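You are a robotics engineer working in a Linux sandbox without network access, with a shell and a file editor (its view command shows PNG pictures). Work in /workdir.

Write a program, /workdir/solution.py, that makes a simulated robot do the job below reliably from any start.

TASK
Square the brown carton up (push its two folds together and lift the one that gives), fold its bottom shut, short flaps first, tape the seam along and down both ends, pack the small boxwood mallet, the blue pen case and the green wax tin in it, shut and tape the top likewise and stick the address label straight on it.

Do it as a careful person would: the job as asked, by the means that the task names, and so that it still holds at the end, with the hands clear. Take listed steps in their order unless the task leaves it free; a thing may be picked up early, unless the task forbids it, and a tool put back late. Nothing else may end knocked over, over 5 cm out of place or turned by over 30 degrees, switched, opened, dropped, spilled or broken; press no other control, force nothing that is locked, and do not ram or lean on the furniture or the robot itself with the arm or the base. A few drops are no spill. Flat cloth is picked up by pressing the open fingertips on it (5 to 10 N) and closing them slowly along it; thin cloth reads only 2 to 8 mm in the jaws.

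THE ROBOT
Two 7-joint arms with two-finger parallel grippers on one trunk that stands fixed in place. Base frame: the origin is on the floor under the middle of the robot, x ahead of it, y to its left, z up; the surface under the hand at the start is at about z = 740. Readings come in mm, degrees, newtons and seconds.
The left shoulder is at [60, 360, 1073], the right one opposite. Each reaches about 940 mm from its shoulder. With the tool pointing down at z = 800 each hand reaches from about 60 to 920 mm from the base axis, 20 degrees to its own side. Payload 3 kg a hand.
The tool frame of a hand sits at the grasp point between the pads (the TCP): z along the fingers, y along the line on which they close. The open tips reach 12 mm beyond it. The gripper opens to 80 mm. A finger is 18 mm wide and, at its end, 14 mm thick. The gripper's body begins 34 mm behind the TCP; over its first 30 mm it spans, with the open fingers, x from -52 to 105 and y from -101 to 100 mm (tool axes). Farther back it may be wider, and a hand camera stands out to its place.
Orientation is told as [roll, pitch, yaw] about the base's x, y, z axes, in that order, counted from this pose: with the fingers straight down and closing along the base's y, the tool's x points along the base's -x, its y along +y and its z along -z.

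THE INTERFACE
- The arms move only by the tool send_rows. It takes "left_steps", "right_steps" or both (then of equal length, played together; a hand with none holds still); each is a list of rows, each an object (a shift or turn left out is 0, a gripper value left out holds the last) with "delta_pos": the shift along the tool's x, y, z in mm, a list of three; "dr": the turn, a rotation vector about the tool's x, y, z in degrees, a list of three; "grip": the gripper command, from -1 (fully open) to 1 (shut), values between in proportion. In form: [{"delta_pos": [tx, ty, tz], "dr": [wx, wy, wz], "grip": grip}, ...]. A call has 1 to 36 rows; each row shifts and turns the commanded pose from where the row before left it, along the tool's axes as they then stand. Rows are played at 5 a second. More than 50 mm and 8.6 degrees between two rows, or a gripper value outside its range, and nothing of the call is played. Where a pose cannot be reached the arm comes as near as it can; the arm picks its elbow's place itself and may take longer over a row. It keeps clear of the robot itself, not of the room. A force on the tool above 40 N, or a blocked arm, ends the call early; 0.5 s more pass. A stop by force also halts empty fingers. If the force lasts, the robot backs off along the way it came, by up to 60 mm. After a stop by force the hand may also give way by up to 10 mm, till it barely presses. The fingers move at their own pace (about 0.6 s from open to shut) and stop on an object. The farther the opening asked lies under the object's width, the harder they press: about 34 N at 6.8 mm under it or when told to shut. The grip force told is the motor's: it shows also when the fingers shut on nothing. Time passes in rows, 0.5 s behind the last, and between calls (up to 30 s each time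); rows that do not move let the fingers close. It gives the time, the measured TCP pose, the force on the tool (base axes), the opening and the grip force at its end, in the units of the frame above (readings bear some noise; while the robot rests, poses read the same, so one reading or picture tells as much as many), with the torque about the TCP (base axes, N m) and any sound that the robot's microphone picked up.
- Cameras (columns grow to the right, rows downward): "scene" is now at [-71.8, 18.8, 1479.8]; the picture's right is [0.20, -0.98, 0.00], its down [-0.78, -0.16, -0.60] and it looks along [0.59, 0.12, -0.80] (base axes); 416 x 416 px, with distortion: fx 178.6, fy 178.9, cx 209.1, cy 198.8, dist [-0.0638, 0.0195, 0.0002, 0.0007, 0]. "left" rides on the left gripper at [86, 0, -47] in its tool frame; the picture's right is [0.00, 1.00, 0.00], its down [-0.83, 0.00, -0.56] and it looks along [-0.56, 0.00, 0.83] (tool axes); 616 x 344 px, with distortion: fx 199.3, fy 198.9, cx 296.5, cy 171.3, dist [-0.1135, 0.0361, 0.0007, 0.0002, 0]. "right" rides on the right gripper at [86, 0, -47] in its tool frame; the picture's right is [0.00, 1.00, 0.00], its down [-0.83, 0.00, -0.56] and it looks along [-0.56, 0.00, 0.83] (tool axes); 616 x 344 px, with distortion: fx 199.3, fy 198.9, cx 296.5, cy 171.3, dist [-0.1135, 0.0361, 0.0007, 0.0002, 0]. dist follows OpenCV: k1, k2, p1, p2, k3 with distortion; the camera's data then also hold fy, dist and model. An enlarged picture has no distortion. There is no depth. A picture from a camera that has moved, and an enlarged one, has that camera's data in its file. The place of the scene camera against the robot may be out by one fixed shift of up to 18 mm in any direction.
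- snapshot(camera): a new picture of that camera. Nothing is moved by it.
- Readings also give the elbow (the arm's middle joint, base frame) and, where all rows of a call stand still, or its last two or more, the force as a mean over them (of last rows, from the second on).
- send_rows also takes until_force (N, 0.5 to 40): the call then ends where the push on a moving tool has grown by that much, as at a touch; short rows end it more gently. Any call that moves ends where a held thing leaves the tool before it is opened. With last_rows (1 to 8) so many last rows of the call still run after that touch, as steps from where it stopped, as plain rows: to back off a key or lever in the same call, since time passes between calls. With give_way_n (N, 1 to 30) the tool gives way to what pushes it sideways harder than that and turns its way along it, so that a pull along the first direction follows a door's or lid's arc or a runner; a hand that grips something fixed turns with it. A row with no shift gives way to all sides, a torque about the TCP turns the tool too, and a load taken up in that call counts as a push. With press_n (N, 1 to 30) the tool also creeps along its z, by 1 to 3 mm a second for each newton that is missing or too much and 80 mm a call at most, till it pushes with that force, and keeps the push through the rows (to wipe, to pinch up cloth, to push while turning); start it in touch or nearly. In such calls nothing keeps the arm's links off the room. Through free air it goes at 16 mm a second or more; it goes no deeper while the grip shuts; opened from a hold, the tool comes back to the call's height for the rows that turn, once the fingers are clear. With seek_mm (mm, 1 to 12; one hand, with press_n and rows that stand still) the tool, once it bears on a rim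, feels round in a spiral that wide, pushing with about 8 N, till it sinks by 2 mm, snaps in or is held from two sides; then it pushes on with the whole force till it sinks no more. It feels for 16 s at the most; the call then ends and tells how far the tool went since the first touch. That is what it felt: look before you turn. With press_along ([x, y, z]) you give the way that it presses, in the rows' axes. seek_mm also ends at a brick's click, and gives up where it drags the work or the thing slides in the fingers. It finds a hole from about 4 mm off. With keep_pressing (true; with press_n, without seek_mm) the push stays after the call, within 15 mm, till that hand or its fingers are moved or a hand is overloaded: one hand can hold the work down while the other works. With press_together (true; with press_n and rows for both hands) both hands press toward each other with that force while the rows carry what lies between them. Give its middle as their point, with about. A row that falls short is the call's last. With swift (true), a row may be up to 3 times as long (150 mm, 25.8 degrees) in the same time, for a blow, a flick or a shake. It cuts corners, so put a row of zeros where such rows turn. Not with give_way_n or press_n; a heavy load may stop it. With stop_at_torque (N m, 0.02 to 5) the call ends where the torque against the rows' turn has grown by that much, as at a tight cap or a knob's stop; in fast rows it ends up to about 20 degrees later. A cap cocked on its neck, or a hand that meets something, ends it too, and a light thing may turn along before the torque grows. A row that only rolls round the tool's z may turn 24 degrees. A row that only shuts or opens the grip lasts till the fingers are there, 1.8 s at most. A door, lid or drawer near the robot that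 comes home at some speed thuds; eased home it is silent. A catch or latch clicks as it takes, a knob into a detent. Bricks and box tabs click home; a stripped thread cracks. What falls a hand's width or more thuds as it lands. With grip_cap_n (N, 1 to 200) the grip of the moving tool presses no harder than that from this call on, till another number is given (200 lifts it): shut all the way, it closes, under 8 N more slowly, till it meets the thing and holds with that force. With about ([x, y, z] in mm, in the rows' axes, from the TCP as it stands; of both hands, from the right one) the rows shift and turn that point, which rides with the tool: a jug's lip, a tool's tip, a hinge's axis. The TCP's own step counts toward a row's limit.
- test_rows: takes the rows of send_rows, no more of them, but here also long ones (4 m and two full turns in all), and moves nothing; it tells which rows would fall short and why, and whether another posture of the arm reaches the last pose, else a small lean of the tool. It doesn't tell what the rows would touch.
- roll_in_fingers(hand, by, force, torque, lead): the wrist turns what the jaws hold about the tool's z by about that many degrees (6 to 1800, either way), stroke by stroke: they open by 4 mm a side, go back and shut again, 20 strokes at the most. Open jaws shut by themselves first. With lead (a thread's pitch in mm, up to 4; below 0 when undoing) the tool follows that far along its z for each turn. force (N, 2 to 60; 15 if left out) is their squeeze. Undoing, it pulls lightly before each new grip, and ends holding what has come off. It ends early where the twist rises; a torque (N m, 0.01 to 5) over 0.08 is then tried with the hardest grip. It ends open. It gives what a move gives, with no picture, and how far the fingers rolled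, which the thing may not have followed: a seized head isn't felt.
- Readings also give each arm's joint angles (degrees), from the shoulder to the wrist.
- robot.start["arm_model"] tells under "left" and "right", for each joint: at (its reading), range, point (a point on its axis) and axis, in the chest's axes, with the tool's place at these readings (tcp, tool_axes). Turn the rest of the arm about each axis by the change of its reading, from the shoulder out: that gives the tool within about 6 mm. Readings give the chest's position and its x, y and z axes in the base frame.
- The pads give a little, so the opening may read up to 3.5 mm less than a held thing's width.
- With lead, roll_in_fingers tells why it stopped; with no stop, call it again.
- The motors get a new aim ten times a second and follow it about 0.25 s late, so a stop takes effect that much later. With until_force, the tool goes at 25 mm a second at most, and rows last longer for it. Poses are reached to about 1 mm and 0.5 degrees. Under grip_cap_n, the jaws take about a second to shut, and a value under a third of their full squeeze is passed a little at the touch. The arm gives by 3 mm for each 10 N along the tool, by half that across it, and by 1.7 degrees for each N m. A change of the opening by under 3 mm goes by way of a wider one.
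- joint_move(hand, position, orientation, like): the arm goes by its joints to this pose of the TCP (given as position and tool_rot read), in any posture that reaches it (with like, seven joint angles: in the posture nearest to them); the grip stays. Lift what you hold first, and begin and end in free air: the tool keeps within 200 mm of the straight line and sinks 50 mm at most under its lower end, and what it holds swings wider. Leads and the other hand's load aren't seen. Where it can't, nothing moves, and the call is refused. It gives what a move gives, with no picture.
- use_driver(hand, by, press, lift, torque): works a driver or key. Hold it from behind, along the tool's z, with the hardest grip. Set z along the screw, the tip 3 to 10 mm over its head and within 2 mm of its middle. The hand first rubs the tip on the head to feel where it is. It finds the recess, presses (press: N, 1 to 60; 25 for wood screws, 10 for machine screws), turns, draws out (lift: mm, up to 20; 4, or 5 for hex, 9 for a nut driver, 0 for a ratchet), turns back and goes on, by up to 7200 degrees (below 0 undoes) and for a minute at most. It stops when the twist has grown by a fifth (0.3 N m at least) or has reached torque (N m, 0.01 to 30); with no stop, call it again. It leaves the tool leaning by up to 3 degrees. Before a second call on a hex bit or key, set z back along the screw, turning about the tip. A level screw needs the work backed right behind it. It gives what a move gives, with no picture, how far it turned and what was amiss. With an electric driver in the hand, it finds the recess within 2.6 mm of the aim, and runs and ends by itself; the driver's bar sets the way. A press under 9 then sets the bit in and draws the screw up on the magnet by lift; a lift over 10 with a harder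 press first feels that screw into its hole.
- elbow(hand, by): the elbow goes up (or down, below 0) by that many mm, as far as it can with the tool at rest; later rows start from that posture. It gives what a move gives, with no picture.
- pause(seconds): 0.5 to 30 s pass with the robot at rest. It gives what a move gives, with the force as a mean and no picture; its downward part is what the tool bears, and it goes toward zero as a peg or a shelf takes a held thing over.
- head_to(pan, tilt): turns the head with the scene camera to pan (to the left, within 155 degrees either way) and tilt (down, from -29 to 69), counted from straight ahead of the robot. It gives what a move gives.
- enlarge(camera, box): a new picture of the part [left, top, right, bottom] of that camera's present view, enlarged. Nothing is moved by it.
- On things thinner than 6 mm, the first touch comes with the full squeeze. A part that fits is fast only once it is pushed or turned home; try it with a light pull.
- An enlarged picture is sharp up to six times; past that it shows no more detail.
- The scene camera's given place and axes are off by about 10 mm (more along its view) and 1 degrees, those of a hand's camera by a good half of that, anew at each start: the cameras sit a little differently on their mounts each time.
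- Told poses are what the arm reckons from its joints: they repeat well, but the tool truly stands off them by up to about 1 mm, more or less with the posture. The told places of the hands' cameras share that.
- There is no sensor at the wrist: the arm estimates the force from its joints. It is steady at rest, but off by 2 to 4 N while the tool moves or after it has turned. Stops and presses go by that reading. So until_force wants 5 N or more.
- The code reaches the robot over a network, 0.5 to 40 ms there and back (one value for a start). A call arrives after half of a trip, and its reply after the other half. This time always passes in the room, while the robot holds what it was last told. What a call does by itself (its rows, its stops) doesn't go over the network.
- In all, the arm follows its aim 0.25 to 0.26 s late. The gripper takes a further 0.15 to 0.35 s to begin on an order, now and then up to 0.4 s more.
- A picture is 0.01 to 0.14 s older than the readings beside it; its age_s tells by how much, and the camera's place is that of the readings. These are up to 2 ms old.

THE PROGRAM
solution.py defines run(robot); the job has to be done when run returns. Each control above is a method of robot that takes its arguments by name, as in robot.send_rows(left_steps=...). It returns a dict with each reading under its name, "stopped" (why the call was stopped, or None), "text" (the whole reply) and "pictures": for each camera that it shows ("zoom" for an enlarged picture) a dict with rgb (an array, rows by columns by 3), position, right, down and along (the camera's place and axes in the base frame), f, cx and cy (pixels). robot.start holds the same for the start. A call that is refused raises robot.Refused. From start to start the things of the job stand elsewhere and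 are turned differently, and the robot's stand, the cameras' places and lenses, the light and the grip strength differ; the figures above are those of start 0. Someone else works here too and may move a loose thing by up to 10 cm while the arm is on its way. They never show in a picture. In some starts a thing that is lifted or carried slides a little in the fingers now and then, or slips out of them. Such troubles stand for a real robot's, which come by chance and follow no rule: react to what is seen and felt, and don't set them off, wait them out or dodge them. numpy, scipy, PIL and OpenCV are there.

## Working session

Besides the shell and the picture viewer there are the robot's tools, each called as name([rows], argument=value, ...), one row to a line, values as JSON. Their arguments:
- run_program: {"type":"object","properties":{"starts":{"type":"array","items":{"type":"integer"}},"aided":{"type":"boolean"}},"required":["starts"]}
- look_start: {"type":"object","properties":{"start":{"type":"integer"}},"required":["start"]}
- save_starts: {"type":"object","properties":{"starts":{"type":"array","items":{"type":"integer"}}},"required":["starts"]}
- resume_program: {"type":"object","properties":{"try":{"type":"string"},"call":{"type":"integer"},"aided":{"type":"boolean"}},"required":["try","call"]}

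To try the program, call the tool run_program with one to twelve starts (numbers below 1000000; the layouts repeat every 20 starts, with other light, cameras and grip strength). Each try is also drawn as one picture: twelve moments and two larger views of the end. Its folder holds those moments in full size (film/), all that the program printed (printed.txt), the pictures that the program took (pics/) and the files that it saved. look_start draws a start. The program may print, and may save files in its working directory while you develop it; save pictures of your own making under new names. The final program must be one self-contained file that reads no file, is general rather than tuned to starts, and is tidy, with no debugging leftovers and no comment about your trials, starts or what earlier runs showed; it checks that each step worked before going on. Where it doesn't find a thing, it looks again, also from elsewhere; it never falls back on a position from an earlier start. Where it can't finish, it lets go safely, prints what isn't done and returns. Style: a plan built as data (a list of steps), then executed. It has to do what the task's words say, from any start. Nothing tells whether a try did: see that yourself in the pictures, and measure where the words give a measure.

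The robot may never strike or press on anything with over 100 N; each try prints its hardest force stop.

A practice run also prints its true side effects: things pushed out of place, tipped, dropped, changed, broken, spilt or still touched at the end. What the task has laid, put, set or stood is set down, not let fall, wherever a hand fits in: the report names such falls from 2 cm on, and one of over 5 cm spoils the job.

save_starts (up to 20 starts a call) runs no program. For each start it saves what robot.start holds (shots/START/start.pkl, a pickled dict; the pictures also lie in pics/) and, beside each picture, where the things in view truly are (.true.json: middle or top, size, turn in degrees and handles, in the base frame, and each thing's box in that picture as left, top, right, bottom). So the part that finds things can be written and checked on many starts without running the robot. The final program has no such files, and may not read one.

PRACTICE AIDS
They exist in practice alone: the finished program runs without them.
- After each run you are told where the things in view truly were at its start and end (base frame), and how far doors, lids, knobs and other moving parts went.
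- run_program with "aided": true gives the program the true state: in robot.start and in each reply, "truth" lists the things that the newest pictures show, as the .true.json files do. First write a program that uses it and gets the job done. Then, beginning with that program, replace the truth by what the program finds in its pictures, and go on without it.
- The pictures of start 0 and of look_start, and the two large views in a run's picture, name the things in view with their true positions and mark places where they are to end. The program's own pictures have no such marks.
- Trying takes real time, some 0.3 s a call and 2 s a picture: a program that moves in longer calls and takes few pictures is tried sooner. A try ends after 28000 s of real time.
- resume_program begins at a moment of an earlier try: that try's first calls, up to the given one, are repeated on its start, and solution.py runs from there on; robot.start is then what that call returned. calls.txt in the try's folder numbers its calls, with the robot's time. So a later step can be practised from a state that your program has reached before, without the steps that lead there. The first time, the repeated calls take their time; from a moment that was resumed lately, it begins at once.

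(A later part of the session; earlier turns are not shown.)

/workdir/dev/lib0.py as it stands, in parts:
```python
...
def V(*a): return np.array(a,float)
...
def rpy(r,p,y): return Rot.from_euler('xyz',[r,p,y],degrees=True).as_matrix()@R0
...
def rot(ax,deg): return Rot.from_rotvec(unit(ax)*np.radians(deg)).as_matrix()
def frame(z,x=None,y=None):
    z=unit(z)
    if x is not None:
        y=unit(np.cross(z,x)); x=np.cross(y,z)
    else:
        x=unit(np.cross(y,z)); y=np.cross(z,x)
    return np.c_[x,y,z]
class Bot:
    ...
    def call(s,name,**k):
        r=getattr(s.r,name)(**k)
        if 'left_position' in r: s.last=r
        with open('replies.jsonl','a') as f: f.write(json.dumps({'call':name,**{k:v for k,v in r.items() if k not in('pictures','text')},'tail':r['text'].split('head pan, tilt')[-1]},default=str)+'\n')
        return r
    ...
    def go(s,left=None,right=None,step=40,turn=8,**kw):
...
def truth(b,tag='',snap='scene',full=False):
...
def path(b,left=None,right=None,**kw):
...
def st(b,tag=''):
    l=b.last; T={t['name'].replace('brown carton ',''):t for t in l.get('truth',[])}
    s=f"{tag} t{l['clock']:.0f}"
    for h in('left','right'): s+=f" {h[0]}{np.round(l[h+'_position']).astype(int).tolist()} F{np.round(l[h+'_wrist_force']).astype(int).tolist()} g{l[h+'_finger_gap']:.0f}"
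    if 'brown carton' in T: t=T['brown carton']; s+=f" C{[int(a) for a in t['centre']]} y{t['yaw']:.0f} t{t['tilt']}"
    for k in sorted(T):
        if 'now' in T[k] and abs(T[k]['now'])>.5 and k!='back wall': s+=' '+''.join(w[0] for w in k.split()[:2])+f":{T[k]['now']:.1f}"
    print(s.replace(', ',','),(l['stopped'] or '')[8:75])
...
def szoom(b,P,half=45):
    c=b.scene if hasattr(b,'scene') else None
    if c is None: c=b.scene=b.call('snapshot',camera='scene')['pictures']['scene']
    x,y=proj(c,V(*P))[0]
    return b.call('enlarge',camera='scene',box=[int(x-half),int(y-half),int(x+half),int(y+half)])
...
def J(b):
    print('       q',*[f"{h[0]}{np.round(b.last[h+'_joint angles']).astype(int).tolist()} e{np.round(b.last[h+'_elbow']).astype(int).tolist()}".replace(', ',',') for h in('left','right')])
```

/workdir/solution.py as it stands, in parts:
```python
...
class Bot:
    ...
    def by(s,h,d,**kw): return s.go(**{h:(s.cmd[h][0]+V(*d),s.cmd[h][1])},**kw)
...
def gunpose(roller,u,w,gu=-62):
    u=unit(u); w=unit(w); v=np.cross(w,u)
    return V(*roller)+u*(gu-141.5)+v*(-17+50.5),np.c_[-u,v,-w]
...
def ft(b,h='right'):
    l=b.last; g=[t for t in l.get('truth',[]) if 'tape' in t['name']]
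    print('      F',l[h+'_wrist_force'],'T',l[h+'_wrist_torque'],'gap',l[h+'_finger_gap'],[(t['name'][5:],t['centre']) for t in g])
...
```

View /workdir/view/m.png

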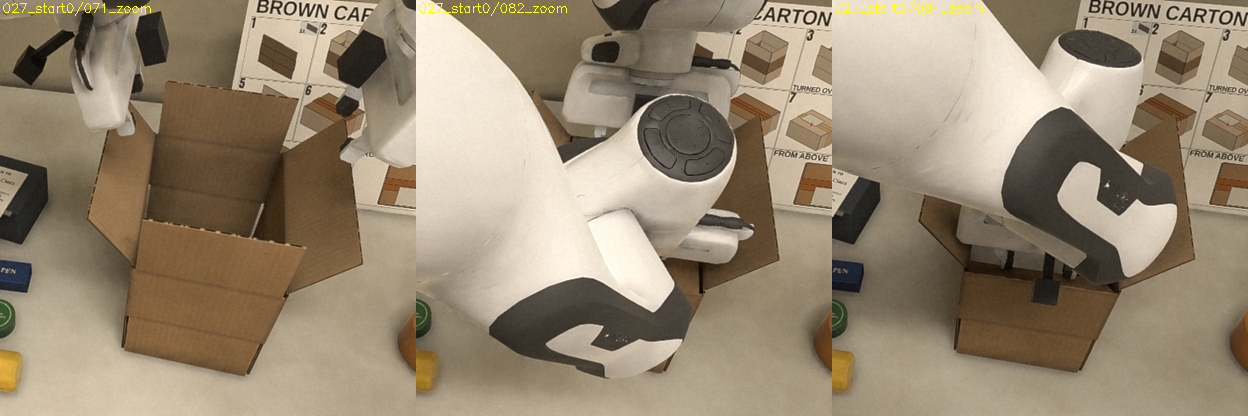

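```bash
cd /workdir
cat dev/lib0.py > solution.py; cat >> solution.py <<'E'
def run(robot):
    b=Bot(robot); Z=V(0,0,1); Y=V(0,1,0); X=V(1,0,0)
    T=truth(b); C=V(492,-58.5,927)
    def hand(o,H,ph,off=0,tau=30,r=50,side=1,g=-.5):
        f=np.radians(ph); d=Z*np.cos(f)-o*np.sin(f); n=side*(Z*np.sin(f)+o*np.cos(f))
        R=rot(np.cross(Z,o),tau)@frame(-Z,x=o)
        a,c,e=R@V(-9*side,0,12),R@V(9*side,0,12),R@V(-9*side,0,12-(85-r))
        k=np.argmin([n@a,n@c,n@e])
        p=H+[r*d-a,(r-18)*d-c,85*d-e][k]
        return p+n*(1.75+off),R,g
    def both(A,o,w,dz=0,**k):
        r=path(b,left=[hand(o,C+w*o+dz*Z,a,**k) for a in A],right=[hand(-o,C-w*o+dz*Z,a,**k) for a in A]); st(b,A[-1]); return r
    def up(t,h): return (t[0]+Z*h,)+t[1:]
    k=dict(tau=20,r=65,side=-1)
    both([-85,-90,-95,-98,-98,-98,-98,-98],Y,87,**k)
    both(list(range(-95,-45,5)),Y,87,off=4,**k)
    b.go(left=up(b.cmd['left'],70),right=up(b.cmd['right'],70)); st(b)
    k=dict(tau=15,r=62)
    l,r=hand(-X,C-122*X-4*Z,0,15,**k),hand(X,C+122*X-4*Z,0,15,**k)
    b.go(left=up(l,60),right=up(r,60)); b.go(left=l,right=r); J(b)
    both(list(range(0,111,5))+[110]*3,-X,122,-4,**k); b.call('pause',seconds=15); J(b)
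    both(list(range(105,54,-5)),-X,122,-4,off=4,**k)
    b.go(left=up(b.cmd['left'],70),right=up(b.cmd['right'],70))
    k=dict(tau=38,r=65); RL=rpy(0,0,-90)
    b.go(left=(C+V(0,30,90),RL,-1),right=up(hand(-Y,C-87*Y,-53,15,**k),80)); st(b)
    b.go(left=(C+V(0,30,45),RL),right=hand(-Y,C-87*Y,-53,15,**k)); b.go(left=(C+V(0,30,-4),RL),step=8); st(b); J(b)
    szoom(b,C,60)
    for A in(range(-53,-20,5),range(-20,1,5),range(5,21,5),range(25,46,5)):
        path(b,right=[hand(-Y,C-87*Y,a,**k) for a in list(A)+[A[-1]]*3]); st(b,A[-1])
    szoom(b,C,60)
    b.go(left=(C+V(0,45,90),RL,-.5),step=15); st(b)
    b.go(left=up(hand(Y,C+87*Y,-53,15,**k),80)); b.go(left=hand(Y,C+87*Y,-53,15,**k)); J(b)
    for A in(range(-53,1,5),range(5,46,5)):
        path(b,left=[hand(Y,C+87*Y,a,**k) for a in list(A)+[A[-1]]*3]); st(b,A[-1])
    for A in(range(50,71,5),range(75,86,5),[88]): both(list(A)+[A[-1]]*3,Y,87,**k)
    szoom(b,C,60); b.call('pause',seconds=10); st(b)
    both(list(range(85,39,-5)),Y,87,off=4,**k)
    b.go(left=(C+V(-50,0,110),rpy(0,0,0),-1),right=(V(450,-330,1050),rpy(0,0,10))); st(b)
    szoom(b,C,60)
    R=rot(Y,-20)@rpy(0,0,0)
    def both2(a,r=57):
        f=np.radians(a); return C+V(-55,0,r*np.cos(f)+1.75*np.sin(f))-R@V(9,0,12),R,max(-1,1-(87-r*np.sin(f))/20)
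    b.go(left=up(both2(55),20))
    for A in(range(55,86,5),[88],[90],[92]):
        path(b,left=[both2(a) for a in list(A)+[A[-1]]*3]); st(b,A[-1])
    szoom(b,C,60); J(b)
E
```

```text
(no output)
```

resume_program(try="runs/026_start0", call=49, aided=true)

```text
start 0: the program ran to its end; ended at 190 s after 39 calls; force stops 1, the hardest at 44 N; side effects: order box back bottom is still touched; picture: runs/028_start0/film.png
truly, at the start (base frame, mm): brown carton middle [410.0, -5.0, 742.0], turned -90.0 degrees; small boxwood mallet middle [299.0, 252.0, 765.0], turned 0.0 degrees; brown carton inside top [365.0, -5.0, 828.0], turned -90.0 degrees; blue pen case middle [463.0, 255.0, 752.0], turned -88.0 degrees; green wax tin middle [385.0, 210.0, 752.0], turned -90.0 degrees; address label middle [570.0, 235.0, 815.0], turned -90.0 degrees; brown carton left wall middle [410.0, 30.0, 749.0], turned to 2.0 degrees (shut 90.0, open 0.0); brown carton left bottom flap middle [320.0, 30.0, 749.0], turned to 0.0 degrees (shut 90.0, open 0.0); brown carton left top flap middle [500.0, 30.0, 749.0], turned to 0.0 degrees (shut 90.0, open 0.0); brown carton front bottom flap middle [316.0, -5.0, 742.0], turned to 0.0 degrees (shut 90.0, open 0.0); brown carton front top flap middle [504.0, -5.0, 742.0], turned to 0.0 degrees (shut 90.0, open 0.0); brown carton back wall middle [410.0, -175.0, 752.0], turned to 178.0 degrees (shut 90.0, open 0.0); label feeder middle [596.0, 235.0, 777.0], turned -90.0 degrees; brown carton back bottom flap middle [316.0, -175.0, 752.0], turned to 0.0 degrees (shut 90.0, open 0.0); brown carton back top flap middle [504.0, -175.0, 752.0], turned to 0.0 degrees (shut 90.0, open 0.0)
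truly, at the end (base frame, mm): brown carton middle [431.0, 79.0, 880.0], turned -164.0 degrees; small boxwood mallet middle [299.0, 252.0, 765.0], turned 0.0 degrees; blue pen case middle [463.0, 255.0, 752.0], turned -88.0 degrees; green wax tin middle [385.0, 210.0, 752.0], turned -90.0 degrees; address label middle [571.0, 263.0, 815.0], turned -101.0 degrees; brown carton right bottom flap middle [380.0, -26.0, 942.0], turned to 66.8 degrees (shut 90.0, open 0.0); brown carton back bottom flap middle [496.0, -117.0, 956.0], turned to -46.2 degrees (shut 90.0, open 0.0); brown carton back wall middle [486.0, -85.0, 876.0], turned to 87.6 degrees (shut 90.0, open 0.0); brown carton right wall middle [342.0, -37.0, 878.0], turned to 92.4 degrees (shut 90.0, open 0.0); brown carton left bottom flap middle [538.0, 17.0, 942.0], turned to 66.3 degrees (shut 90.0, open 0.0); brown carton front bottom flap middle [430.0, 83.0, 974.0], turned to -8.5 degrees (shut 90.0, open 0.0); brown carton back top flap middle [486.0, -84.0, 783.0], turned to -1.4 degrees (shut 90.0, open 0.0); brown carton left wall middle [576.0, 31.0, 878.0], turned to 92.4 degrees (shut 90.0, open 0.0); brown carton right top flap middle [341.0, -35.0, 788.0], turned to 0.0 degrees (shut 90.0, open 0.0); brown carton front top flap middle [431.0, 80.0, 786.0], turned to 1.4 degrees (shut 90.0, open 0.0); brown carton left top flap middle [574.0, 33.0, 788.0], turned to 1.1 degrees (shut 90.0, open 0.0)
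truly, parts that move: brown carton left wall turns from 90 (shut) to 0 (open) degrees: 2 at the start, 2 to 92.7 on the way, 92.4 at the end; brown carton left bottom flap turns from 90 (shut) to 0 (open) degrees: 0 at the start, 0 to 111.1 on the way, 66.3 at the end; brown carton left top flap turns from 90 (shut) to 0 (open) degrees: 0 at the start, 0 to 1.2 on the way, 1.1 at the end; brown carton front bottom flap turns from 90 (shut) to 0 (open) degrees: 0 at the start, -98 to 7.2 on the way, -8.5 at the end; brown carton front top flap turns from 90 (shut) to 0 (open) degrees: 0 at the start, -11.7 to 9.3 on the way, 1.4 at the end; brown carton back wall turns from 90 (shut) to 0 (open) degrees: 178 at the start, 87.3 to 178 on the way, 87.6 at the end; brown carton back bottom flap turns from 90 (shut) to 0 (open) degrees: 0 at the start, -99 to 5 on the way, -46.2 at the end; brown carton back top flap turns from 90 (shut) to 0 (open) degrees: 0 at the start, -8.3 to 13.1 on the way, -1.4 at the end
```

```bash
cd /workdir; dev/out 5
```

```text
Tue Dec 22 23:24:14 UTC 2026
 C[496, 28, 876] y180 t90 bb:-79.1 bt:-0 bw:93 fb:-78.4 ft:0.7 lb:0 lt:1.2 lw:87 rb:0.1 rw:87 
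-98 t104 l[492,89,934] F[3,-4,2] g60 r[492,-206,934] F[0,2,6] g60 C[496,27,876] y180 t90 bb:-99 fb:-98 lt:1.2 lw:87 rw:87 
-50 t106 l[492,71,986] F[3,-2,-3] g60 r[492,-188,985] F[0,1,0] g60 C[496,27,876] y180 t90 bb:-51.5 fb:-51.1 lt:1.2 lw:86.8 rw:86.8 
 t107 l[492,70,1056] F[3,-2,-3] g60 r[492,-187,1056] F[0,1,0] g60 C[496,27,876] y180 t90 bb:-51.5 fb:-51.1 lt:1.2 lw:86.8 rw:86.8 
       q l[-9,-12,68,139,-3,38,61] e[38,279,1389] r[21,32,6,83,3,79,-154] e[278,-268,1298]
110 t117 l[418,-58,924] F[-1,-1,5] g60 r[567,-59,925] F[1,1,6] g60 C[492,27,876] y-179 t90 bb:-51.4 fb:-51 ft:0.8 lb:110.3 lt:1.2 lw:89.2 rb:109.7 rw:89.2 
       q l[-7,19,58,130,-48,39,86] e[213,308,1357] r[21,24,8,106,4,63,-153] e[246,-275,1328]
55 t135 l[406,-58,970] F[0,0,0] g60 r[578,-59,970] F[0,1,1] g60 C[492,27,876] y-180 t90 bb:-51.4 fb:-51 ft:0.8 lb:66.6 lt:1.2 lw:89.2 rb:65.9 rw:89.2 
 t139 l[492,-29,1016] F[3,-2,-3] g80 r[491,-225,1031] F[0,2,2] g60 C[492,27,876] y-180 t90 bb:-51.4 fb:-51 ft:0.8 lb:66.6 lt:1.2 lw:89.2 rb:65.9 rw:89.2 
 t142 l[492,-29,923] F[4,-2,2] g80 r[492,-226,952] F[0,1,2] g60 C[493,45,876] y-180 t90 bb:-78 bt:-1.5 fb:-50.9 ft:1.3 lb:101.2 lt:1.2 lw:88.8 rb:101.7 rw:88.8 
       q l[-10,28,54,119,-31,48,-27] e[258,327,1330] r[11,-4,-4,146,54,48,-124] e[118,-354,1394]
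-23 t145 l[492,-28,922] F[3,2,2] g80 r[492,-189,990] F[-1,-5,5] g60 C[493,60,876] y-180 t90 bb:-48.3 bt:-3.9 fb:-50.8 ft:5.9 lb:101.5 lt:1.2 rb:102.1 rw:88.9 
0 t147 l[492,-28,922] F[2,1,1] g80 r[492,-165,997] F[0,-6,9] g60 C[493,78,876] y-180 t90 bb:-41.6 bt:-6.3 fb:-50.8 ft:7 lb:101.2 lt:1.2 rb:101.9 rw:89 
20 t149 l[492,-28,922] F[3,2,1] g80 r[493,-143,994] F[0,-6,9] g60 C[494,103,876] y-180 t90 bb:-44.7 bt:-7.2 fb:-50.8 ft:9.3 lb:101.1 lt:1.2 rb:101.8 rw:88.9 
45 t151 l[492,-25,922] F[1,8,1] g80 r[493,-121,980] F[0,-12,11] g60 C[496,137,876] y-180 t90 bb:-56.5 bt:-8.3 fb:-50.8 ft:6.6 lb:101.2 lt:1.2 rb:101.9 rw:88.3 
 t153 l[492,-14,1015] F[3,-1,-2] g60 r[492,-115,976] F[0,0,3] g60 C[497,146,876] y-180 t90 bb:-60.3 bt:-1.7 fb:-50.6 ft:1.1 lb:66.6 lt:1.2 rb:65.9 rw:88 
       q l[-31,0,55,142,62,40,-116] e[136,327,1389] r[18,-4,4,142,59,42,-113] e[118,-334,1393]
-3 t159 l[492,48,996] F[3,1,0] g60 r[492,-115,976] F[0,-1,3] g60 C[500,125,876] y-178 t90 bb:-45.7 bt:1.9 fb:-15.2 ft:-0.8 lb:66.5 lt:1.2 rb:65.9 rw:85.6 
45 t162 l[493,0,980] F[2,4,8] g60 r[492,-115,976] F[1,-1,1] g60 C[499,99,876] y179 t90 bb:-28.3 bt:7 fb:5.8 ft:-4.2 lb:66.7 lt:1.2 rb:65.8 rw:89.9 
70 t164 l[494,-11,969] F[3,7,26] g59 r[492,-104,959] F[1,-4,2] g60 C[498,86,875] y180 t90 bt:11.8 fb:6.2 ft:-10.6 lb:66.8 lt:1.2 rb:68.4 rw:90 
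85 t165 l[496,-12,961] F[4,12,36] g59 r[493,-104,949] F[0,-12,7] g60 C[498,84,875] y180 t90 bb:5 bt:13.1 fb:7.2 ft:-11.7 lb:66.9 lt:1.2 rb:73.3 rw:90.3 
88 t166 l[497,-10,964] F[4,5,8] g60 r[494,-106,950] F[1,-4,1] g60 C[499,82,876] y180 t90 bb:4.9 bt:8.3 fb:7.1 lb:67 lt:1.2 rb:73.6 rw:90.3 in row 2 (left hand): the force on the tool passed its limit at 44 
 t177 l[498,-10,964] F[2,6,7] g59 r[494,-107,950] F[1,-4,3] g60 C[499,82,876] y180 t90 bb:4.8 bt:8.4 fb:7.2 lb:67.1 lw:90.4 rb:74.2 rw:90.4 
40 t179 l[492,4,980] F[3,-2,-2] g60 r[492,-121,983] F[1,1,2] g60 C[495,82,877] y-180 t90 bb:-10.6 bt:1 fb:-5.9 lb:66.6 lw:90.2 rb:65.9 rw:90.2 
 t182 l[441,-61,1034] F[2,1,0] g80 r[450,-328,1049] F[0,1,1] g60 C[462,55,876] y-169 t90 bb:-11 bt:1 fb:-7.9 lb:66.4 lw:90.2 rb:65.7 rw:90.2 
85 t186 l[441,-63,950] F[0,0,14] g60 r[450,-328,1049] F[1,1,1] g60 C[432,81,879] y-164 t91 bb:-42.5 bt:-1.4 fb:-8.5 ft:1.4 lb:66.3 lw:91.8 rb:71.2 rw:91.8 
88 t187 l[441,-64,948] F[0,1,16] g60 r[450,-328,1049] F[1,0,0] g60 C[431,79,880] y-164 t91 bb:-42.9 bt:-1.4 fb:-8.5 ft:1.4 lb:66.3 lw:92.4 rb:71.1 rw:92.4 
90 t189 l[441,-64,947] F[1,0,18] g60 r[450,-328,1049] F[2,0,0] g60 C[430,78,881] y-164 t91 bb:-44.6 bt:-1.4 fb:-8.5 ft:1.4 lb:66.3 lw:92.7 rb:71.1 rw:92.7 
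92 t190 l[442,-64,946] F[1,1,21] g60 r[450,-328,1049] F[1,1,0] g60 C[431,79,880] y-164 t91 bb:-46.2 bt:-1.4 fb:-8.5 ft:1.4 lb:66.3 lw:92.4 rb:66.8 rw:92.4 
       q l[3,14,46,130,-46,34,85] e[187,293,1366] r[-12,-27,16,148,9,58,-13] e[-7,-321,1390]
88 190.0 s enlarge
```

View /workdir/view/m.png

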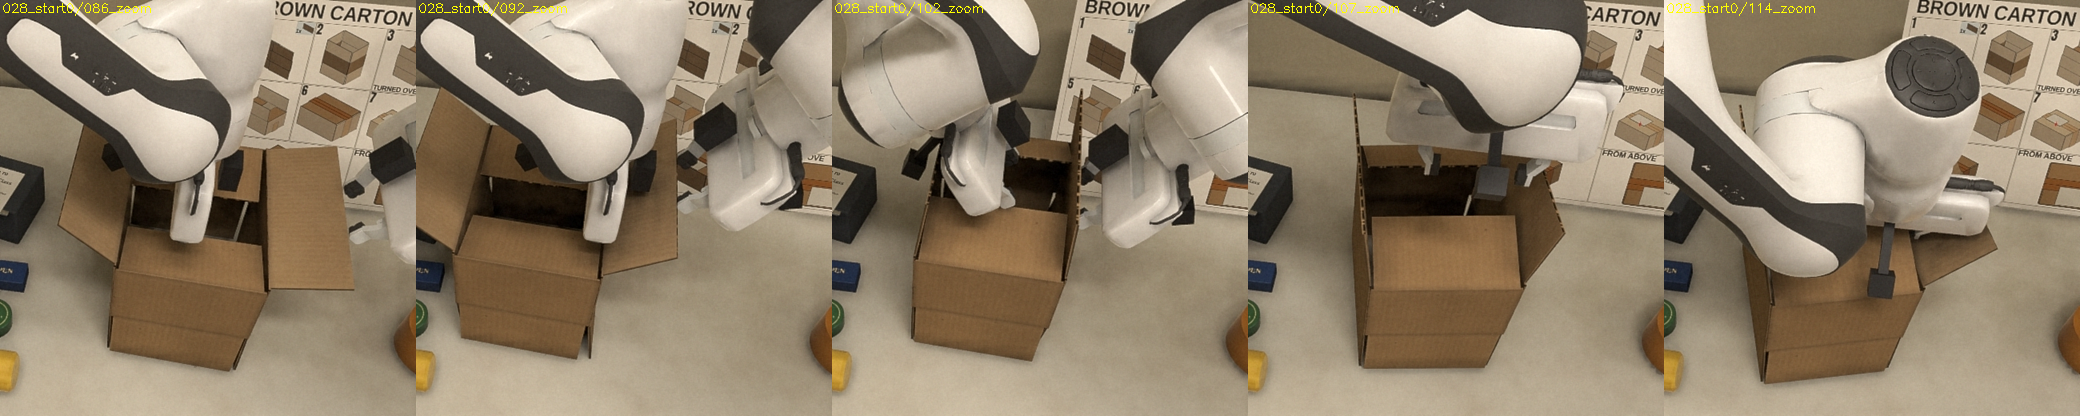

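```bash
cd /workdir; sed -n 50,62p runs/028_start0/calls.txt | tr '\n' ';'; python3 - <<'E'
s=open('solution.py').read()
a=s.index("    k=dict(tau=20,r=65,side=-1)"); e=s.index("    k=dict(tau=38,r=65)")
s=s[:a]+s[e:]
s=s.replace("        f=np.radians(ph); d=Z*np.cos(f)-o","        if r is None: r=np.interp(ph,[-53,-15,40],[68,76,50])\n        f=np.radians(ph); d=Z*np.cos(f)-o")
s=s.replace("k=dict(tau=38,r=65)","k=dict(tau=35,r=None)")
s=s.replace("right=up(hand(-Y,C-87*Y,-53,15,**k),80))","right=up(hand(-Y,C-120*Y,-53,15,**k),80))")
s=s.replace("right=hand(-Y,C-87*Y,-53,15,**k)); b.go(left=(C+V(0,30,-4),RL),step=8)","right=hand(-Y,C-120*Y,-53,15,**k)); b.go(left=(C+V(0,30,-6),RL),right=hand(-Y,C-87*Y,-53,15,**k),step=8)")
s=s.replace("b.go(left=up(hand(Y,C+87*Y,-53,15,**k),80)); b.go(left=hand(Y,C+87*Y,-53,15,**k))","b.go(left=up(hand(Y,C+120*Y,-53,15,**k),80)); b.go(left=hand(Y,C+120*Y,-53,15,**k)); b.go(left=hand(Y,C+87*Y,-53,15,**k))")
open('solution.py','w').write(s)
E
```

```text
50 101.8 s snapshot;51 104.0 s send_rows;52 106.5 s send_rows;53 107.4 s send_rows;54 110.3 s send_rows;55 111.3 s send_rows;56 117.0 s send_rows;57 132.5 s pause;58 135.2 s send_rows;59 136.2 s send_rows;60 139.1 s send_rows;61 140.2 s send_rows;62 142.1 s send_rows;
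```

resume_program(try="runs/028_start0", call=59, aided=true)

```text
start 0: the program ran to its end; ended at 192 s after 31 calls; force stops 0; side effects: order box back bottom is still touched; order box front bottom is still touched; picture: runs/029_start0/film.png
truly, at the start (base frame, mm): brown carton middle [410.0, -5.0, 742.0], turned -90.0 degrees; small boxwood mallet middle [299.0, 252.0, 765.0], turned 0.0 degrees; brown carton inside top [365.0, -5.0, 828.0], turned -90.0 degrees; blue pen case middle [463.0, 255.0, 752.0], turned -88.0 degrees; green wax tin middle [385.0, 210.0, 752.0], turned -90.0 degrees; address label middle [570.0, 235.0, 815.0], turned -90.0 degrees; brown carton left wall middle [410.0, 30.0, 749.0], turned to 2.0 degrees (shut 90.0, open 0.0); brown carton left bottom flap middle [320.0, 30.0, 749.0], turned to 0.0 degrees (shut 90.0, open 0.0); brown carton left top flap middle [500.0, 30.0, 749.0], turned to 0.0 degrees (shut 90.0, open 0.0); brown carton front bottom flap middle [316.0, -5.0, 742.0], turned to 0.0 degrees (shut 90.0, open 0.0); brown carton front top flap middle [504.0, -5.0, 742.0], turned to 0.0 degrees (shut 90.0, open 0.0); brown carton back wall middle [410.0, -175.0, 752.0], turned to 178.0 degrees (shut 90.0, open 0.0); label feeder middle [596.0, 235.0, 777.0], turned -90.0 degrees; brown carton back bottom flap middle [316.0, -175.0, 752.0], turned to 0.0 degrees (shut 90.0, open 0.0); brown carton back top flap middle [504.0, -175.0, 752.0], turned to 0.0 degrees (shut 90.0, open 0.0)
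truly, at the end (base frame, mm): brown carton middle [477.0, -10.0, 876.0], turned -174.0 degrees; small boxwood mallet middle [299.0, 252.0, 765.0], turned 0.0 degrees; brown carton inside top [486.0, -97.0, 921.0], turned -174.0 degrees; blue pen case middle [463.0, 255.0, 752.0], turned -88.0 degrees; green wax tin middle [385.0, 210.0, 752.0], turned -90.0 degrees; address label middle [571.0, 263.0, 815.0], turned -101.0 degrees; brown carton front bottom flap middle [481.0, -50.0, 944.0], turned to 67.3 degrees (shut 90.0, open 0.0); brown carton right bottom flap middle [408.0, -105.0, 923.0], turned to 89.5 degrees (shut 90.0, open 0.0); brown carton back bottom flap middle [491.0, -140.0, 930.0], turned to 86.1 degrees (shut 90.0, open 0.0); brown carton right wall middle [365.0, -110.0, 876.0], turned to 89.9 degrees (shut 90.0, open 0.0); brown carton left bottom flap middle [564.0, -88.0, 924.0], turned to 89.5 degrees (shut 90.0, open 0.0); brown carton back wall middle [496.0, -183.0, 876.0], turned to 90.1 degrees (shut 90.0, open 0.0); brown carton front top flap middle [477.0, -10.0, 783.0], turned to -0.9 degrees (shut 90.0, open 0.0); brown carton right top flap middle [365.0, -110.0, 786.0], turned to 0.0 degrees (shut 90.0, open 0.0); brown carton back top flap middle [495.0, -180.0, 783.0], turned to 3.8 degrees (shut 90.0, open 0.0); blue tape gun middle [419.0, -416.0, 769.0], turned 10.0 degrees
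truly, parts that move: brown carton left wall turns from 90 (shut) to 0 (open) degrees: 2 at the start, 2 to 89.9 on the way, 89.9 at the end; brown carton left bottom flap turns from 90 (shut) to 0 (open) degrees: 0 at the start, 0 to 111.1 on the way, 89.5 at the end; brown carton left top flap turns from 90 (shut) to 0 (open) degrees: 0 at the start, 0 to 1.2 on the way, 1.2 at the end; brown carton front bottom flap turns from 90 (shut) to 0 (open) degrees: 0 at the start, -98 to 84.1 on the way, 67.3 at the end; brown carton front top flap turns from 90 (shut) to 0 (open) degrees: 0 at the start, -0.9 to 3.2 on the way, -0.9 at the end; brown carton back wall turns from 90 (shut) to 0 (open) degrees: 178 at the start, 90.1 to 178 on the way, 90.1 at the end; brown carton back bottom flap turns from 90 (shut) to 0 (open) degrees: 0 at the start, -99 to 86.1 on the way, 86.1 at the end; brown carton back top flap turns from 90 (shut) to 0 (open) degrees: 0 at the start, -0.9 to 3.8 on the way, 3.8 at the end
```

```bash
cd /workdir; dev/out 5
```

```text
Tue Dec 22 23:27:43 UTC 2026
 C[492, 27, 876] y-180 t90 bb:-51.4 bt:0.1 bw:90.8 fb:-51 ft:0.8 lb:66.6 rb:65.9 rt:0 rw:89.2 
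 t139 l[492,-28,1017] F[3,-2,-3] g80 r[493,-260,1036] F[0,1,1] g60 C[492,27,876] y-180 t90 bb:-51.4 fb:-51 ft:0.8 lb:66.6 rb:65.9 rw:89.2 
 t142 l[492,-29,922] F[3,-2,1] g80 r[493,-227,956] F[0,1,1] g60 C[491,27,876] y-179 t90 bb:-51.4 fb:-51 ft:0.8 lb:101.9 rb:102 rw:89.1 
       q l[-10,28,54,119,-30,48,-27] e[258,326,1331] r[11,-5,-3,146,50,47,-120] e[113,-354,1395]
-23 t145 l[492,-28,922] F[3,0,3] g80 r[492,-190,1000] F[0,0,0] g60 C[491,27,876] y-179 t90 bb:-23.3 fb:-51 lb:102.3 lt:1.2 lw:89.1 rb:102.4 rw:89.1 
0 t147 l[492,-28,922] F[3,-1,1] g80 r[492,-161,1002] F[0,0,1] g60 C[491,28,876] y-179 t90 fb:-51 ft:1.4 lb:102.2 lt:1.2 lw:89.1 rb:102.3 rw:89.1 
20 t149 l[492,-28,922] F[3,0,1] g80 r[493,-141,990] F[0,-1,3] g60 C[491,28,876] y-179 t90 bb:19.9 fb:-50.9 ft:1.4 lb:102.2 lt:1.2 lw:89.1 rb:102.3 rw:89.1 
45 t151 l[492,-28,922] F[2,-1,1] g80 r[493,-126,971] F[2,0,5] g60 C[491,28,876] y-179 t90 bb:43.2 fb:-50.9 ft:1.4 lb:102.3 lt:1.2 lw:89.1 rb:102.3 rw:89.1 
 t153 l[492,-14,1017] F[3,-1,-2] g60 r[493,-126,971] F[1,0,7] g60 C[491,30,876] y-179 t90 bb:42.3 fb:-50.9 ft:2.2 lb:85.7 lt:1.2 rb:87.6 rw:89 
       q l[-27,-2,51,142,58,39,-112] e[128,323,1390] r[18,-3,4,142,55,41,-111] e[119,-335,1393]
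-3 t160 l[491,48,1002] F[4,0,-1] g60 r[493,-126,971] F[0,-1,6] g60 C[491,32,876] y-180 t90 bb:39.9 bt:-0.8 ft:1.3 lb:85.3 lt:1.2 rb:87.5 rw:89 
45 t163 l[492,8,970] F[2,1,4] g60 r[493,-126,971] F[1,-1,5] g60 C[490,32,876] y-180 t90 bb:39.6 bt:-0.8 fb:47.3 ft:1.3 lb:87.2 lt:1.2 rb:87 rw:89.8 
70 t165 l[492,-1,957] F[3,1,8] g60 r[493,-116,959] F[0,-1,10] g60 C[490,32,876] y-180 t90 bb:60.3 fb:67.8 ft:1 lb:88.5 lt:1.2 rb:88.4 rw:89.8 
85 t167 l[492,-4,949] F[2,-2,7] g60 r[493,-113,951] F[0,3,12] g60 C[490,31,876] y-180 t90 bb:77 fb:81 ft:0.7 lb:89.2 lt:1.2 rb:89.2 rw:89.8 
88 t168 l[492,-4,948] F[4,-3,7] g60 r[493,-112,950] F[3,4,12] g60 C[490,31,876] y-180 t90 bb:79.6 fb:83.4 ft:0.7 lb:89.4 lt:1.2 rb:89.3 rw:89.8 
 t178 l[492,-5,947] F[4,-3,6] g60 r[493,-112,949] F[3,4,10] g60 C[490,31,876] y-180 t90 bb:80.8 fb:84.1 ft:0.7 lb:89.4 lt:1.2 lw:89.8 rb:89.4 rw:89.8 
40 t181 l[492,15,974] F[3,-2,-1] g60 r[492,-131,975] F[0,1,0] g60 C[490,32,876] y-180 t90 bb:39.3 fb:43.2 ft:1 lb:87 lt:1.2 lw:89.7 rb:86.7 rw:89.7 
 t184 l[442,-58,1036] F[-2,1,1] g80 r[451,-331,1051] F[1,1,0] g60 C[478,15,876] y-175 t90 bb:39.2 fb:42.9 ft:0.8 lb:86.9 lw:89.8 rb:86.5 rw:89.8 
85 t188 l[441,-59,951] F[1,1,10] g61 r[451,-330,1051] F[1,0,0] g60 C[477,-10,876] y-174 t90 bb:84.5 bt:3.6 fb:62.1 ft:-0.8 lb:89.4 lw:89.9 rb:89.4 rw:89.9 
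88 t190 l[441,-59,950] F[1,0,14] g60 r[451,-330,1051] F[0,1,0] g60 C[477,-10,876] y-174 t90 bb:85.5 bt:3.3 fb:66.3 lb:89.5 lw:89.9 rb:89.5 rw:89.9 
90 t191 l[441,-60,949] F[1,2,18] g60 r[451,-330,1051] F[0,1,0] g60 C[477,-10,876] y-174 t90 bb:85.9 bt:3.8 fb:67 ft:-0.9 lb:89.5 lw:89.9 rb:89.5 rw:89.9 
92 t192 l[441,-60,949] F[1,1,20] g60 r[451,-330,1051] F[0,2,0] g60 C[477,-10,876] y-174 t90 bb:86.1 bt:3.8 fb:67.3 ft:-0.9 lb:89.5 lw:89.9 rb:89.5 rw:89.9 
       q l[1,14,50,129,-46,38,84] e[187,295,1367] r[-12,-27,16,148,8,58,-12] e[-7,-323,1391]
90 192.2 s enlarge
```

View /workdir/view/m.png

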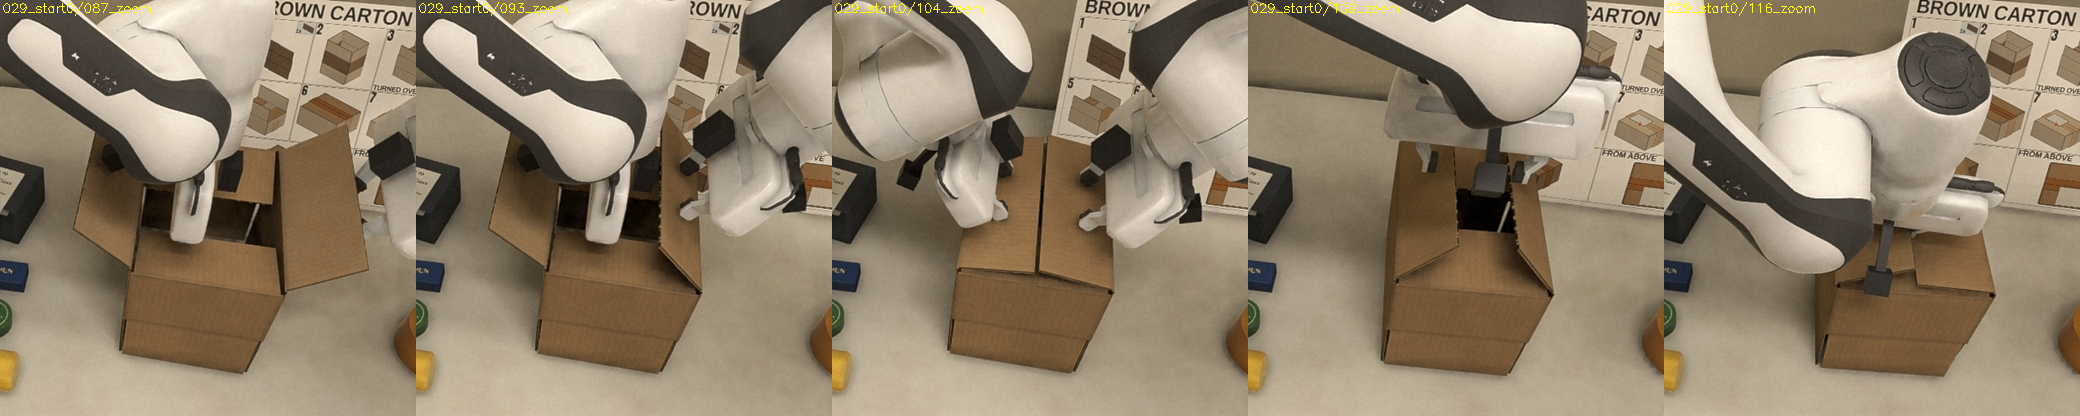

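```bash
cd /workdir
sed -n '/^def run/,$p' runs/012_start0/solution.py | head -30;  sed -n '/^def run/,$p' runs/013_start0/solution.py; cut -c1-200 runs/013_start0/log.txt | head -40
```

```text
def run(robot):
    b=Bot(robot)
    def J(h='right'): print('     q',b.last[h+'_joint angles'],b.last[h+'_elbow'],'T',b.last[h+'_wrist_torque'],b.last[h+'_finger_force'])
    def gun(snap=None):
        r=b.call('snapshot',camera=snap) if snap else b.last
        for t in r['truth']:
            if 'tape' in t['name']: print('    ',t)
    a=np.radians(10); u=V(np.cos(a),np.sin(a),0); v=V(-np.sin(a),np.cos(a),0); Z=V(0,0,1)
    rl=V(419,-416,769)+u*141.5-v*50.5
    p,R=gunpose(rl,u,Z)
    b.go(right=(p+V(0,0,120),R,-.3)); gun('right')
    b.go(right=(p,R),step=15); st(b); J()
    b.call('pause',seconds=1); st(b); print(b.last['right_wrist_force']); J()
    b.go(right=(p,R,1)); st(b); J()
    b.by('right',(0,0,20),step=4); b.call('pause',seconds=1); st(b); print(b.last['right_wrist_force']); J(); gun()
    b.by('right',(0,0,200),step=20); st(b); J(); gun('right')
    # plane vertical along x, tool pointing +y
    for k in(30,60,90):
        Q=rot((1,0,0),k); uu=rot(Q@Z,-k/2)@V(1,0,0)
        b.go(right=gunpose((600,-150,920),uu,Q@Z),step=30,turn=6); st(b); J(); gun()
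    gun('scene'); gun('right')
    for pitch in(30,60,90,120):
        Q=rot((1,0,0),90); uu=rot(Q@Z,-pitch)@V(1,0,0)
        b.go(right=gunpose((500,-100,860),uu,Q@Z),step=30,turn=6); st(b); J(); gun()
def run(robot):
    b=Bot(robot)
    W=V(0,-1,0)
    def G(x,z,pitch,y=-130): return gunpose((x,y,z),rot(W,-pitch)@V(1,0,0),W)
    b.go(left=(V(410,90,900),rpy(0,0,-90),-.5),right=G(510,800,120)); 
    b.go(left=(V(410,90,770),rpy(0,0,-90)))
    b.by('left',(0,0,-30),step=3,until_force=8); b.by('left',(0,0,-5)); st(b); ft(b)
    b.go(right=G(510,755,120),step=3,until_force=5); st(b); ft(b)
    b.go(right=G(510,763,120),step=3); st(b); ft(b)
    szoom(b,(480,-130,780))
    for x in(490,460,430): b.go(right=G(x,763,120),step=5); st(b); ft(b)
    b.go(right=G(430,763,90),step=10,turn=4); st(b); ft(b)
    b.go(right=G(400,763,90),step=5); st(b); ft(b)
    b.go(right=G(370,783,90),step=5); st(b); ft(b)
    b.go(right=G(340,803,90),step=5); st(b); ft(b)
    szoom(b,(430,-130,780))
    b.by('left',(0,0,100))
    b.go(left=cam_pose((420,-130,770),(0,-.85,-.5),260,(0,0,1))); st(b); zoom(b,'left',2.5)
 t38 l[409,91,760] F[-3,5,12] g60 r[640,-129,960] F[2,-2,0] g22 C[410,-5,742] y-90 t0 lw:2.0 
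      F [2.0, -2.2, -0.4] T [-0.38, 0.28, 0.25] gap 22.0 [('tape gun', [623.0, -129.0, 897.0])]
 t41 l[409,90,760] F[-2,1,1] g60 r[640,-129,923] F[0,2,-4] g22 C[410,-5,742] y-90 t0 lw:2.0 in row 14 (right hand): the force on the tool changed by as much as
      F [-0.1, 2.4, -3.7] T [0.03, -0.05, 0.0] gap 22.0 [('tape gun', [622.0, -129.0, 860.0])]
 t42 l[409,90,760] F[-1,1,2] g60 r[641,-130,923] F[1,3,2] g22 C[410,-5,742] y-90 t0 lw:2.0 
      F [0.7, 3.2, 2.3] T [-0.02, 0.54, 0.01] gap 22.0 [('tape gun', [624.0, -130.0, 860.0])]
 t43 l[409,90,760] F[-1,1,1] g60 r[621,-130,923] F[0,2,3] g22 C[410,-5,742] y-90 t0 lw:2.0 
      F [-0.4, 2.2, 2.6] T [-0.09, 0.65, -0.11] gap 22.0 [('tape gun', [604.0, -130.0, 860.0])]
 t45 l[409,90,760] F[-1,1,2] g60 r[591,-130,923] F[2,2,4] g22 C[410,-5,742] y-90 t0 lw:2.0 
      F [1.6, 2.5, 4.3] T [0.03, 0.78, 0.05] gap 22.0 [('tape gun', [573.0, -131.0, 860.0])]
 t47 l[409,90,760] F[-1,2,1] g60 r[562,-130,922] F[1,2,4] g22 C[410,-5,742] y-90 t0 lw:2.0 
      F [1.1, 2.5, 4.4] T [-0.13, 0.74, 0.03] gap 22.0 [('tape gun', [544.0, -130.0, 860.0])]
   RESYNC left 5.0 0.2
 t49 l[409,90,760] F[-1,1,0] g60 r[463,-130,965] F[1,2,3] g23 C[410,-5,742] y-90 t0 lw:2.0 
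      F [0.9, 2.3, 3.2] T [0.07, 0.18, 0.04] gap 23.0 [('tape gun', [476.0, -131.0, 902.0])]
 t51 l[409,90,760] F[-2,0,1] g60 r[434,-130,965] F[1,2,4] g23 C[410,-5,742] y-90 t0 lw:2.0 
      F [1.4, 1.9, 4.4] T [0.16, 0.28, 0.0] gap 23.0 [('tape gun', [446.0, -130.0, 902.0])]
 t54 l[409,90,760] F[-1,2,0] g60 r[404,-131,983] F[0,2,-3] g22 C[410,-5,742] y-90 t0 lw:2.0 
      F [0.3, 2.1, -3.4] T [0.12, 0.03, 0.04] gap 22.0 [('tape gun', [421.0, -131.0, 922.0])]
 t56 l[409,90,760] F[0,0,1] g60 r[373,-130,1003] F[1,3,-4] g22 C[410,-5,742] y-90 t0 lw:2.0 
      F [1.0, 2.6, -4.5] T [0.04, -0.01, 0.02] gap 22.0 [('tape gun', [391.0, -131.0, 941.0])]
 t59 l[420,-4,896] F[-1,2,1] g60 r[373,-130,1003] F[0,2,-4] g22 C[410,-5,742] y-90 t0 lw:2.0 
```

```bash
cd /workdir; cp runs/029_start0/solution.py solution.py; python3 - <<'E'
s=open('solution.py').read()
s=s.replace("[68,76,50]","[68,72,60]").replace("szoom(b,C,60)","pass")
s=s.replace("[88]): both","[90,92]): both")
s=s.replace("    b.go(left=(C+V(-50,0,110)","    b.go(left=up(b.cmd['left'],60),right=up(b.cmd['right'],60))\n    b.go(left=(C+V(-50,0,110)")
a=s.index("    R=rot(Y,-20)@rpy(0,0,0)")
s=s[:a]+'''    a=np.radians(10); u=V(np.cos(a),np.sin(a),0); v=V(-np.sin(a),np.cos(a),0)
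    p,R=gunpose(V(419,-416,769)+u*141.5-v*50.5,u,Z)
    b.go(right=(p+V(0,0,120),R,-.3)); b.go(right=(p,R),step=20); b.go(right=(p,R,1)); st(b)
    b.by('right',(0,0,20),step=5); b.by('right',(0,0,230))
    W=-Y
    def G(x,z,pitch,y=0): return gunpose(C+V(x,y,z),rot(W,-pitch)@X,W)
    b.go(right=G(100,0,90,-200)); st(b); J(b)
'''+s[a:]+'''    b.go(right=G(160,0,90,-130)); b.go(right=G(160,-30,90)); st(b); J(b); ft(b)
    szoom(b,C,60)
'''
open('solution.py','w').write(s)
E
```

```text
(no output)
```

resume_program(try="runs/028_start0", call=59, aided=true)

```text
start 0: the program ran to its end; ended at 207 s after 36 calls; force stops 0; side effects: order box back bottom is still touched; order box front bottom is still touched; order gun is still touched; picture: runs/030_start0/film.png
truly, at the start (base frame, mm): brown carton middle [410.0, -5.0, 742.0], turned -90.0 degrees; small boxwood mallet middle [299.0, 252.0, 765.0], turned 0.0 degrees; brown carton inside top [365.0, -5.0, 828.0], turned -90.0 degrees; blue pen case middle [463.0, 255.0, 752.0], turned -88.0 degrees; green wax tin middle [385.0, 210.0, 752.0], turned -90.0 degrees; address label middle [570.0, 235.0, 815.0], turned -90.0 degrees; brown carton left wall middle [410.0, 30.0, 749.0], turned to 2.0 degrees (shut 90.0, open 0.0); brown carton left bottom flap middle [320.0, 30.0, 749.0], turned to 0.0 degrees (shut 90.0, open 0.0); brown carton left top flap middle [500.0, 30.0, 749.0], turned to 0.0 degrees (shut 90.0, open 0.0); brown carton front bottom flap middle [316.0, -5.0, 742.0], turned to 0.0 degrees (shut 90.0, open 0.0); brown carton front top flap middle [504.0, -5.0, 742.0], turned to 0.0 degrees (shut 90.0, open 0.0); brown carton back wall middle [410.0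, -175.0, 752.0], turned to 178.0 degrees (shut 90.0, open 0.0); label feeder middle [596.0, 235.0, 777.0], turned -90.0 degrees; brown carton back bottom flap middle [316.0, -175.0, 752.0], turned to 0.0 degrees (shut 90.0, open 0.0); brown carton back top flap middle [504.0, -175.0, 752.0], turned to 0.0 degrees (shut 90.0, open 0.0)
truly, at the end (base frame, mm): brown carton middle [490.0, 32.0, 876.0], turned -180.0 degrees; small boxwood mallet middle [299.0, 252.0, 765.0], turned 0.0 degrees; blue pen case middle [463.0, 255.0, 752.0], turned -88.0 degrees; green wax tin middle [385.0, 210.0, 752.0], turned -90.0 degrees; address label middle [571.0, 263.0, 815.0], turned -101.0 degrees; brown carton right bottom flap middle [412.0, -55.0, 923.0], turned to 89.7 degrees (shut 90.0, open 0.0); brown carton back bottom flap middle [490.0, -99.0, 928.0], turned to 89.3 degrees (shut 90.0, open 0.0); brown carton front bottom flap middle [491.0, -12.0, 927.0], turned to 89.5 degrees (shut 90.0, open 0.0); blue tape gun middle [704.0, -57.0, 1041.0], turned 152.0 degrees; brown carton right wall middle [369.0, -56.0, 876.0], turned to 89.8 degrees (shut 90.0, open 0.0); brown carton back wall middle [490.0, -142.0, 876.0], turned to 90.2 degrees (shut 90.0, open 0.0); brown carton left bottom flap middle [569.0, -55.0, 923.0], turned to 89.7 degrees (shut 90.0, open 0.0); brown carton right top flap middle [369.0, -55.0, 786.0], turned to 0.0 degrees (shut 90.0, open 0.0); brown carton left wall middle [612.0, -55.0, 876.0], turned to 89.8 degrees (shut 90.0, open 0.0); brown carton left top flap middle [611.0, -55.0, 787.0], turned to 1.2 degrees (shut 90.0, open 0.0); leaflet middle [809.0, -290.0, 873.0], turned -90.0 degrees
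truly, parts that move: brown carton left wall turns from 90 (shut) to 0 (open) degrees: 2 at the start, 2 to 89.8 on the way, 89.8 at the end; brown carton left bottom flap turns from 90 (shut) to 0 (open) degrees: 0 at the start, 0 to 102.3 on the way, 89.7 at the end; brown carton left top flap turns from 90 (shut) to 0 (open) degrees: 0 at the start, 0 to 1.2 on the way, 1.2 at the end; brown carton front bottom flap turns from 90 (shut) to 0 (open) degrees: 0 at the start, -51 to 89.5 on the way, 89.5 at the end; brown carton front top flap turns from 90 (shut) to 0 (open) degrees: 0 at the start, 0 to 0 on the way, 0 at the end; brown carton back wall turns from 90 (shut) to 0 (open) degrees: 178 at the start, 90.2 to 178 on the way, 90.2 at the end; brown carton back bottom flap turns from 90 (shut) to 0 (open) degrees: 0 at the start, -51.4 to 89.3 on the way, 89.3 at the end; brown carton back top flap turns from 90 (shut) to 0 (open) degrees: 0 at the start, 0 to 0 on the way, 0 at the end
```

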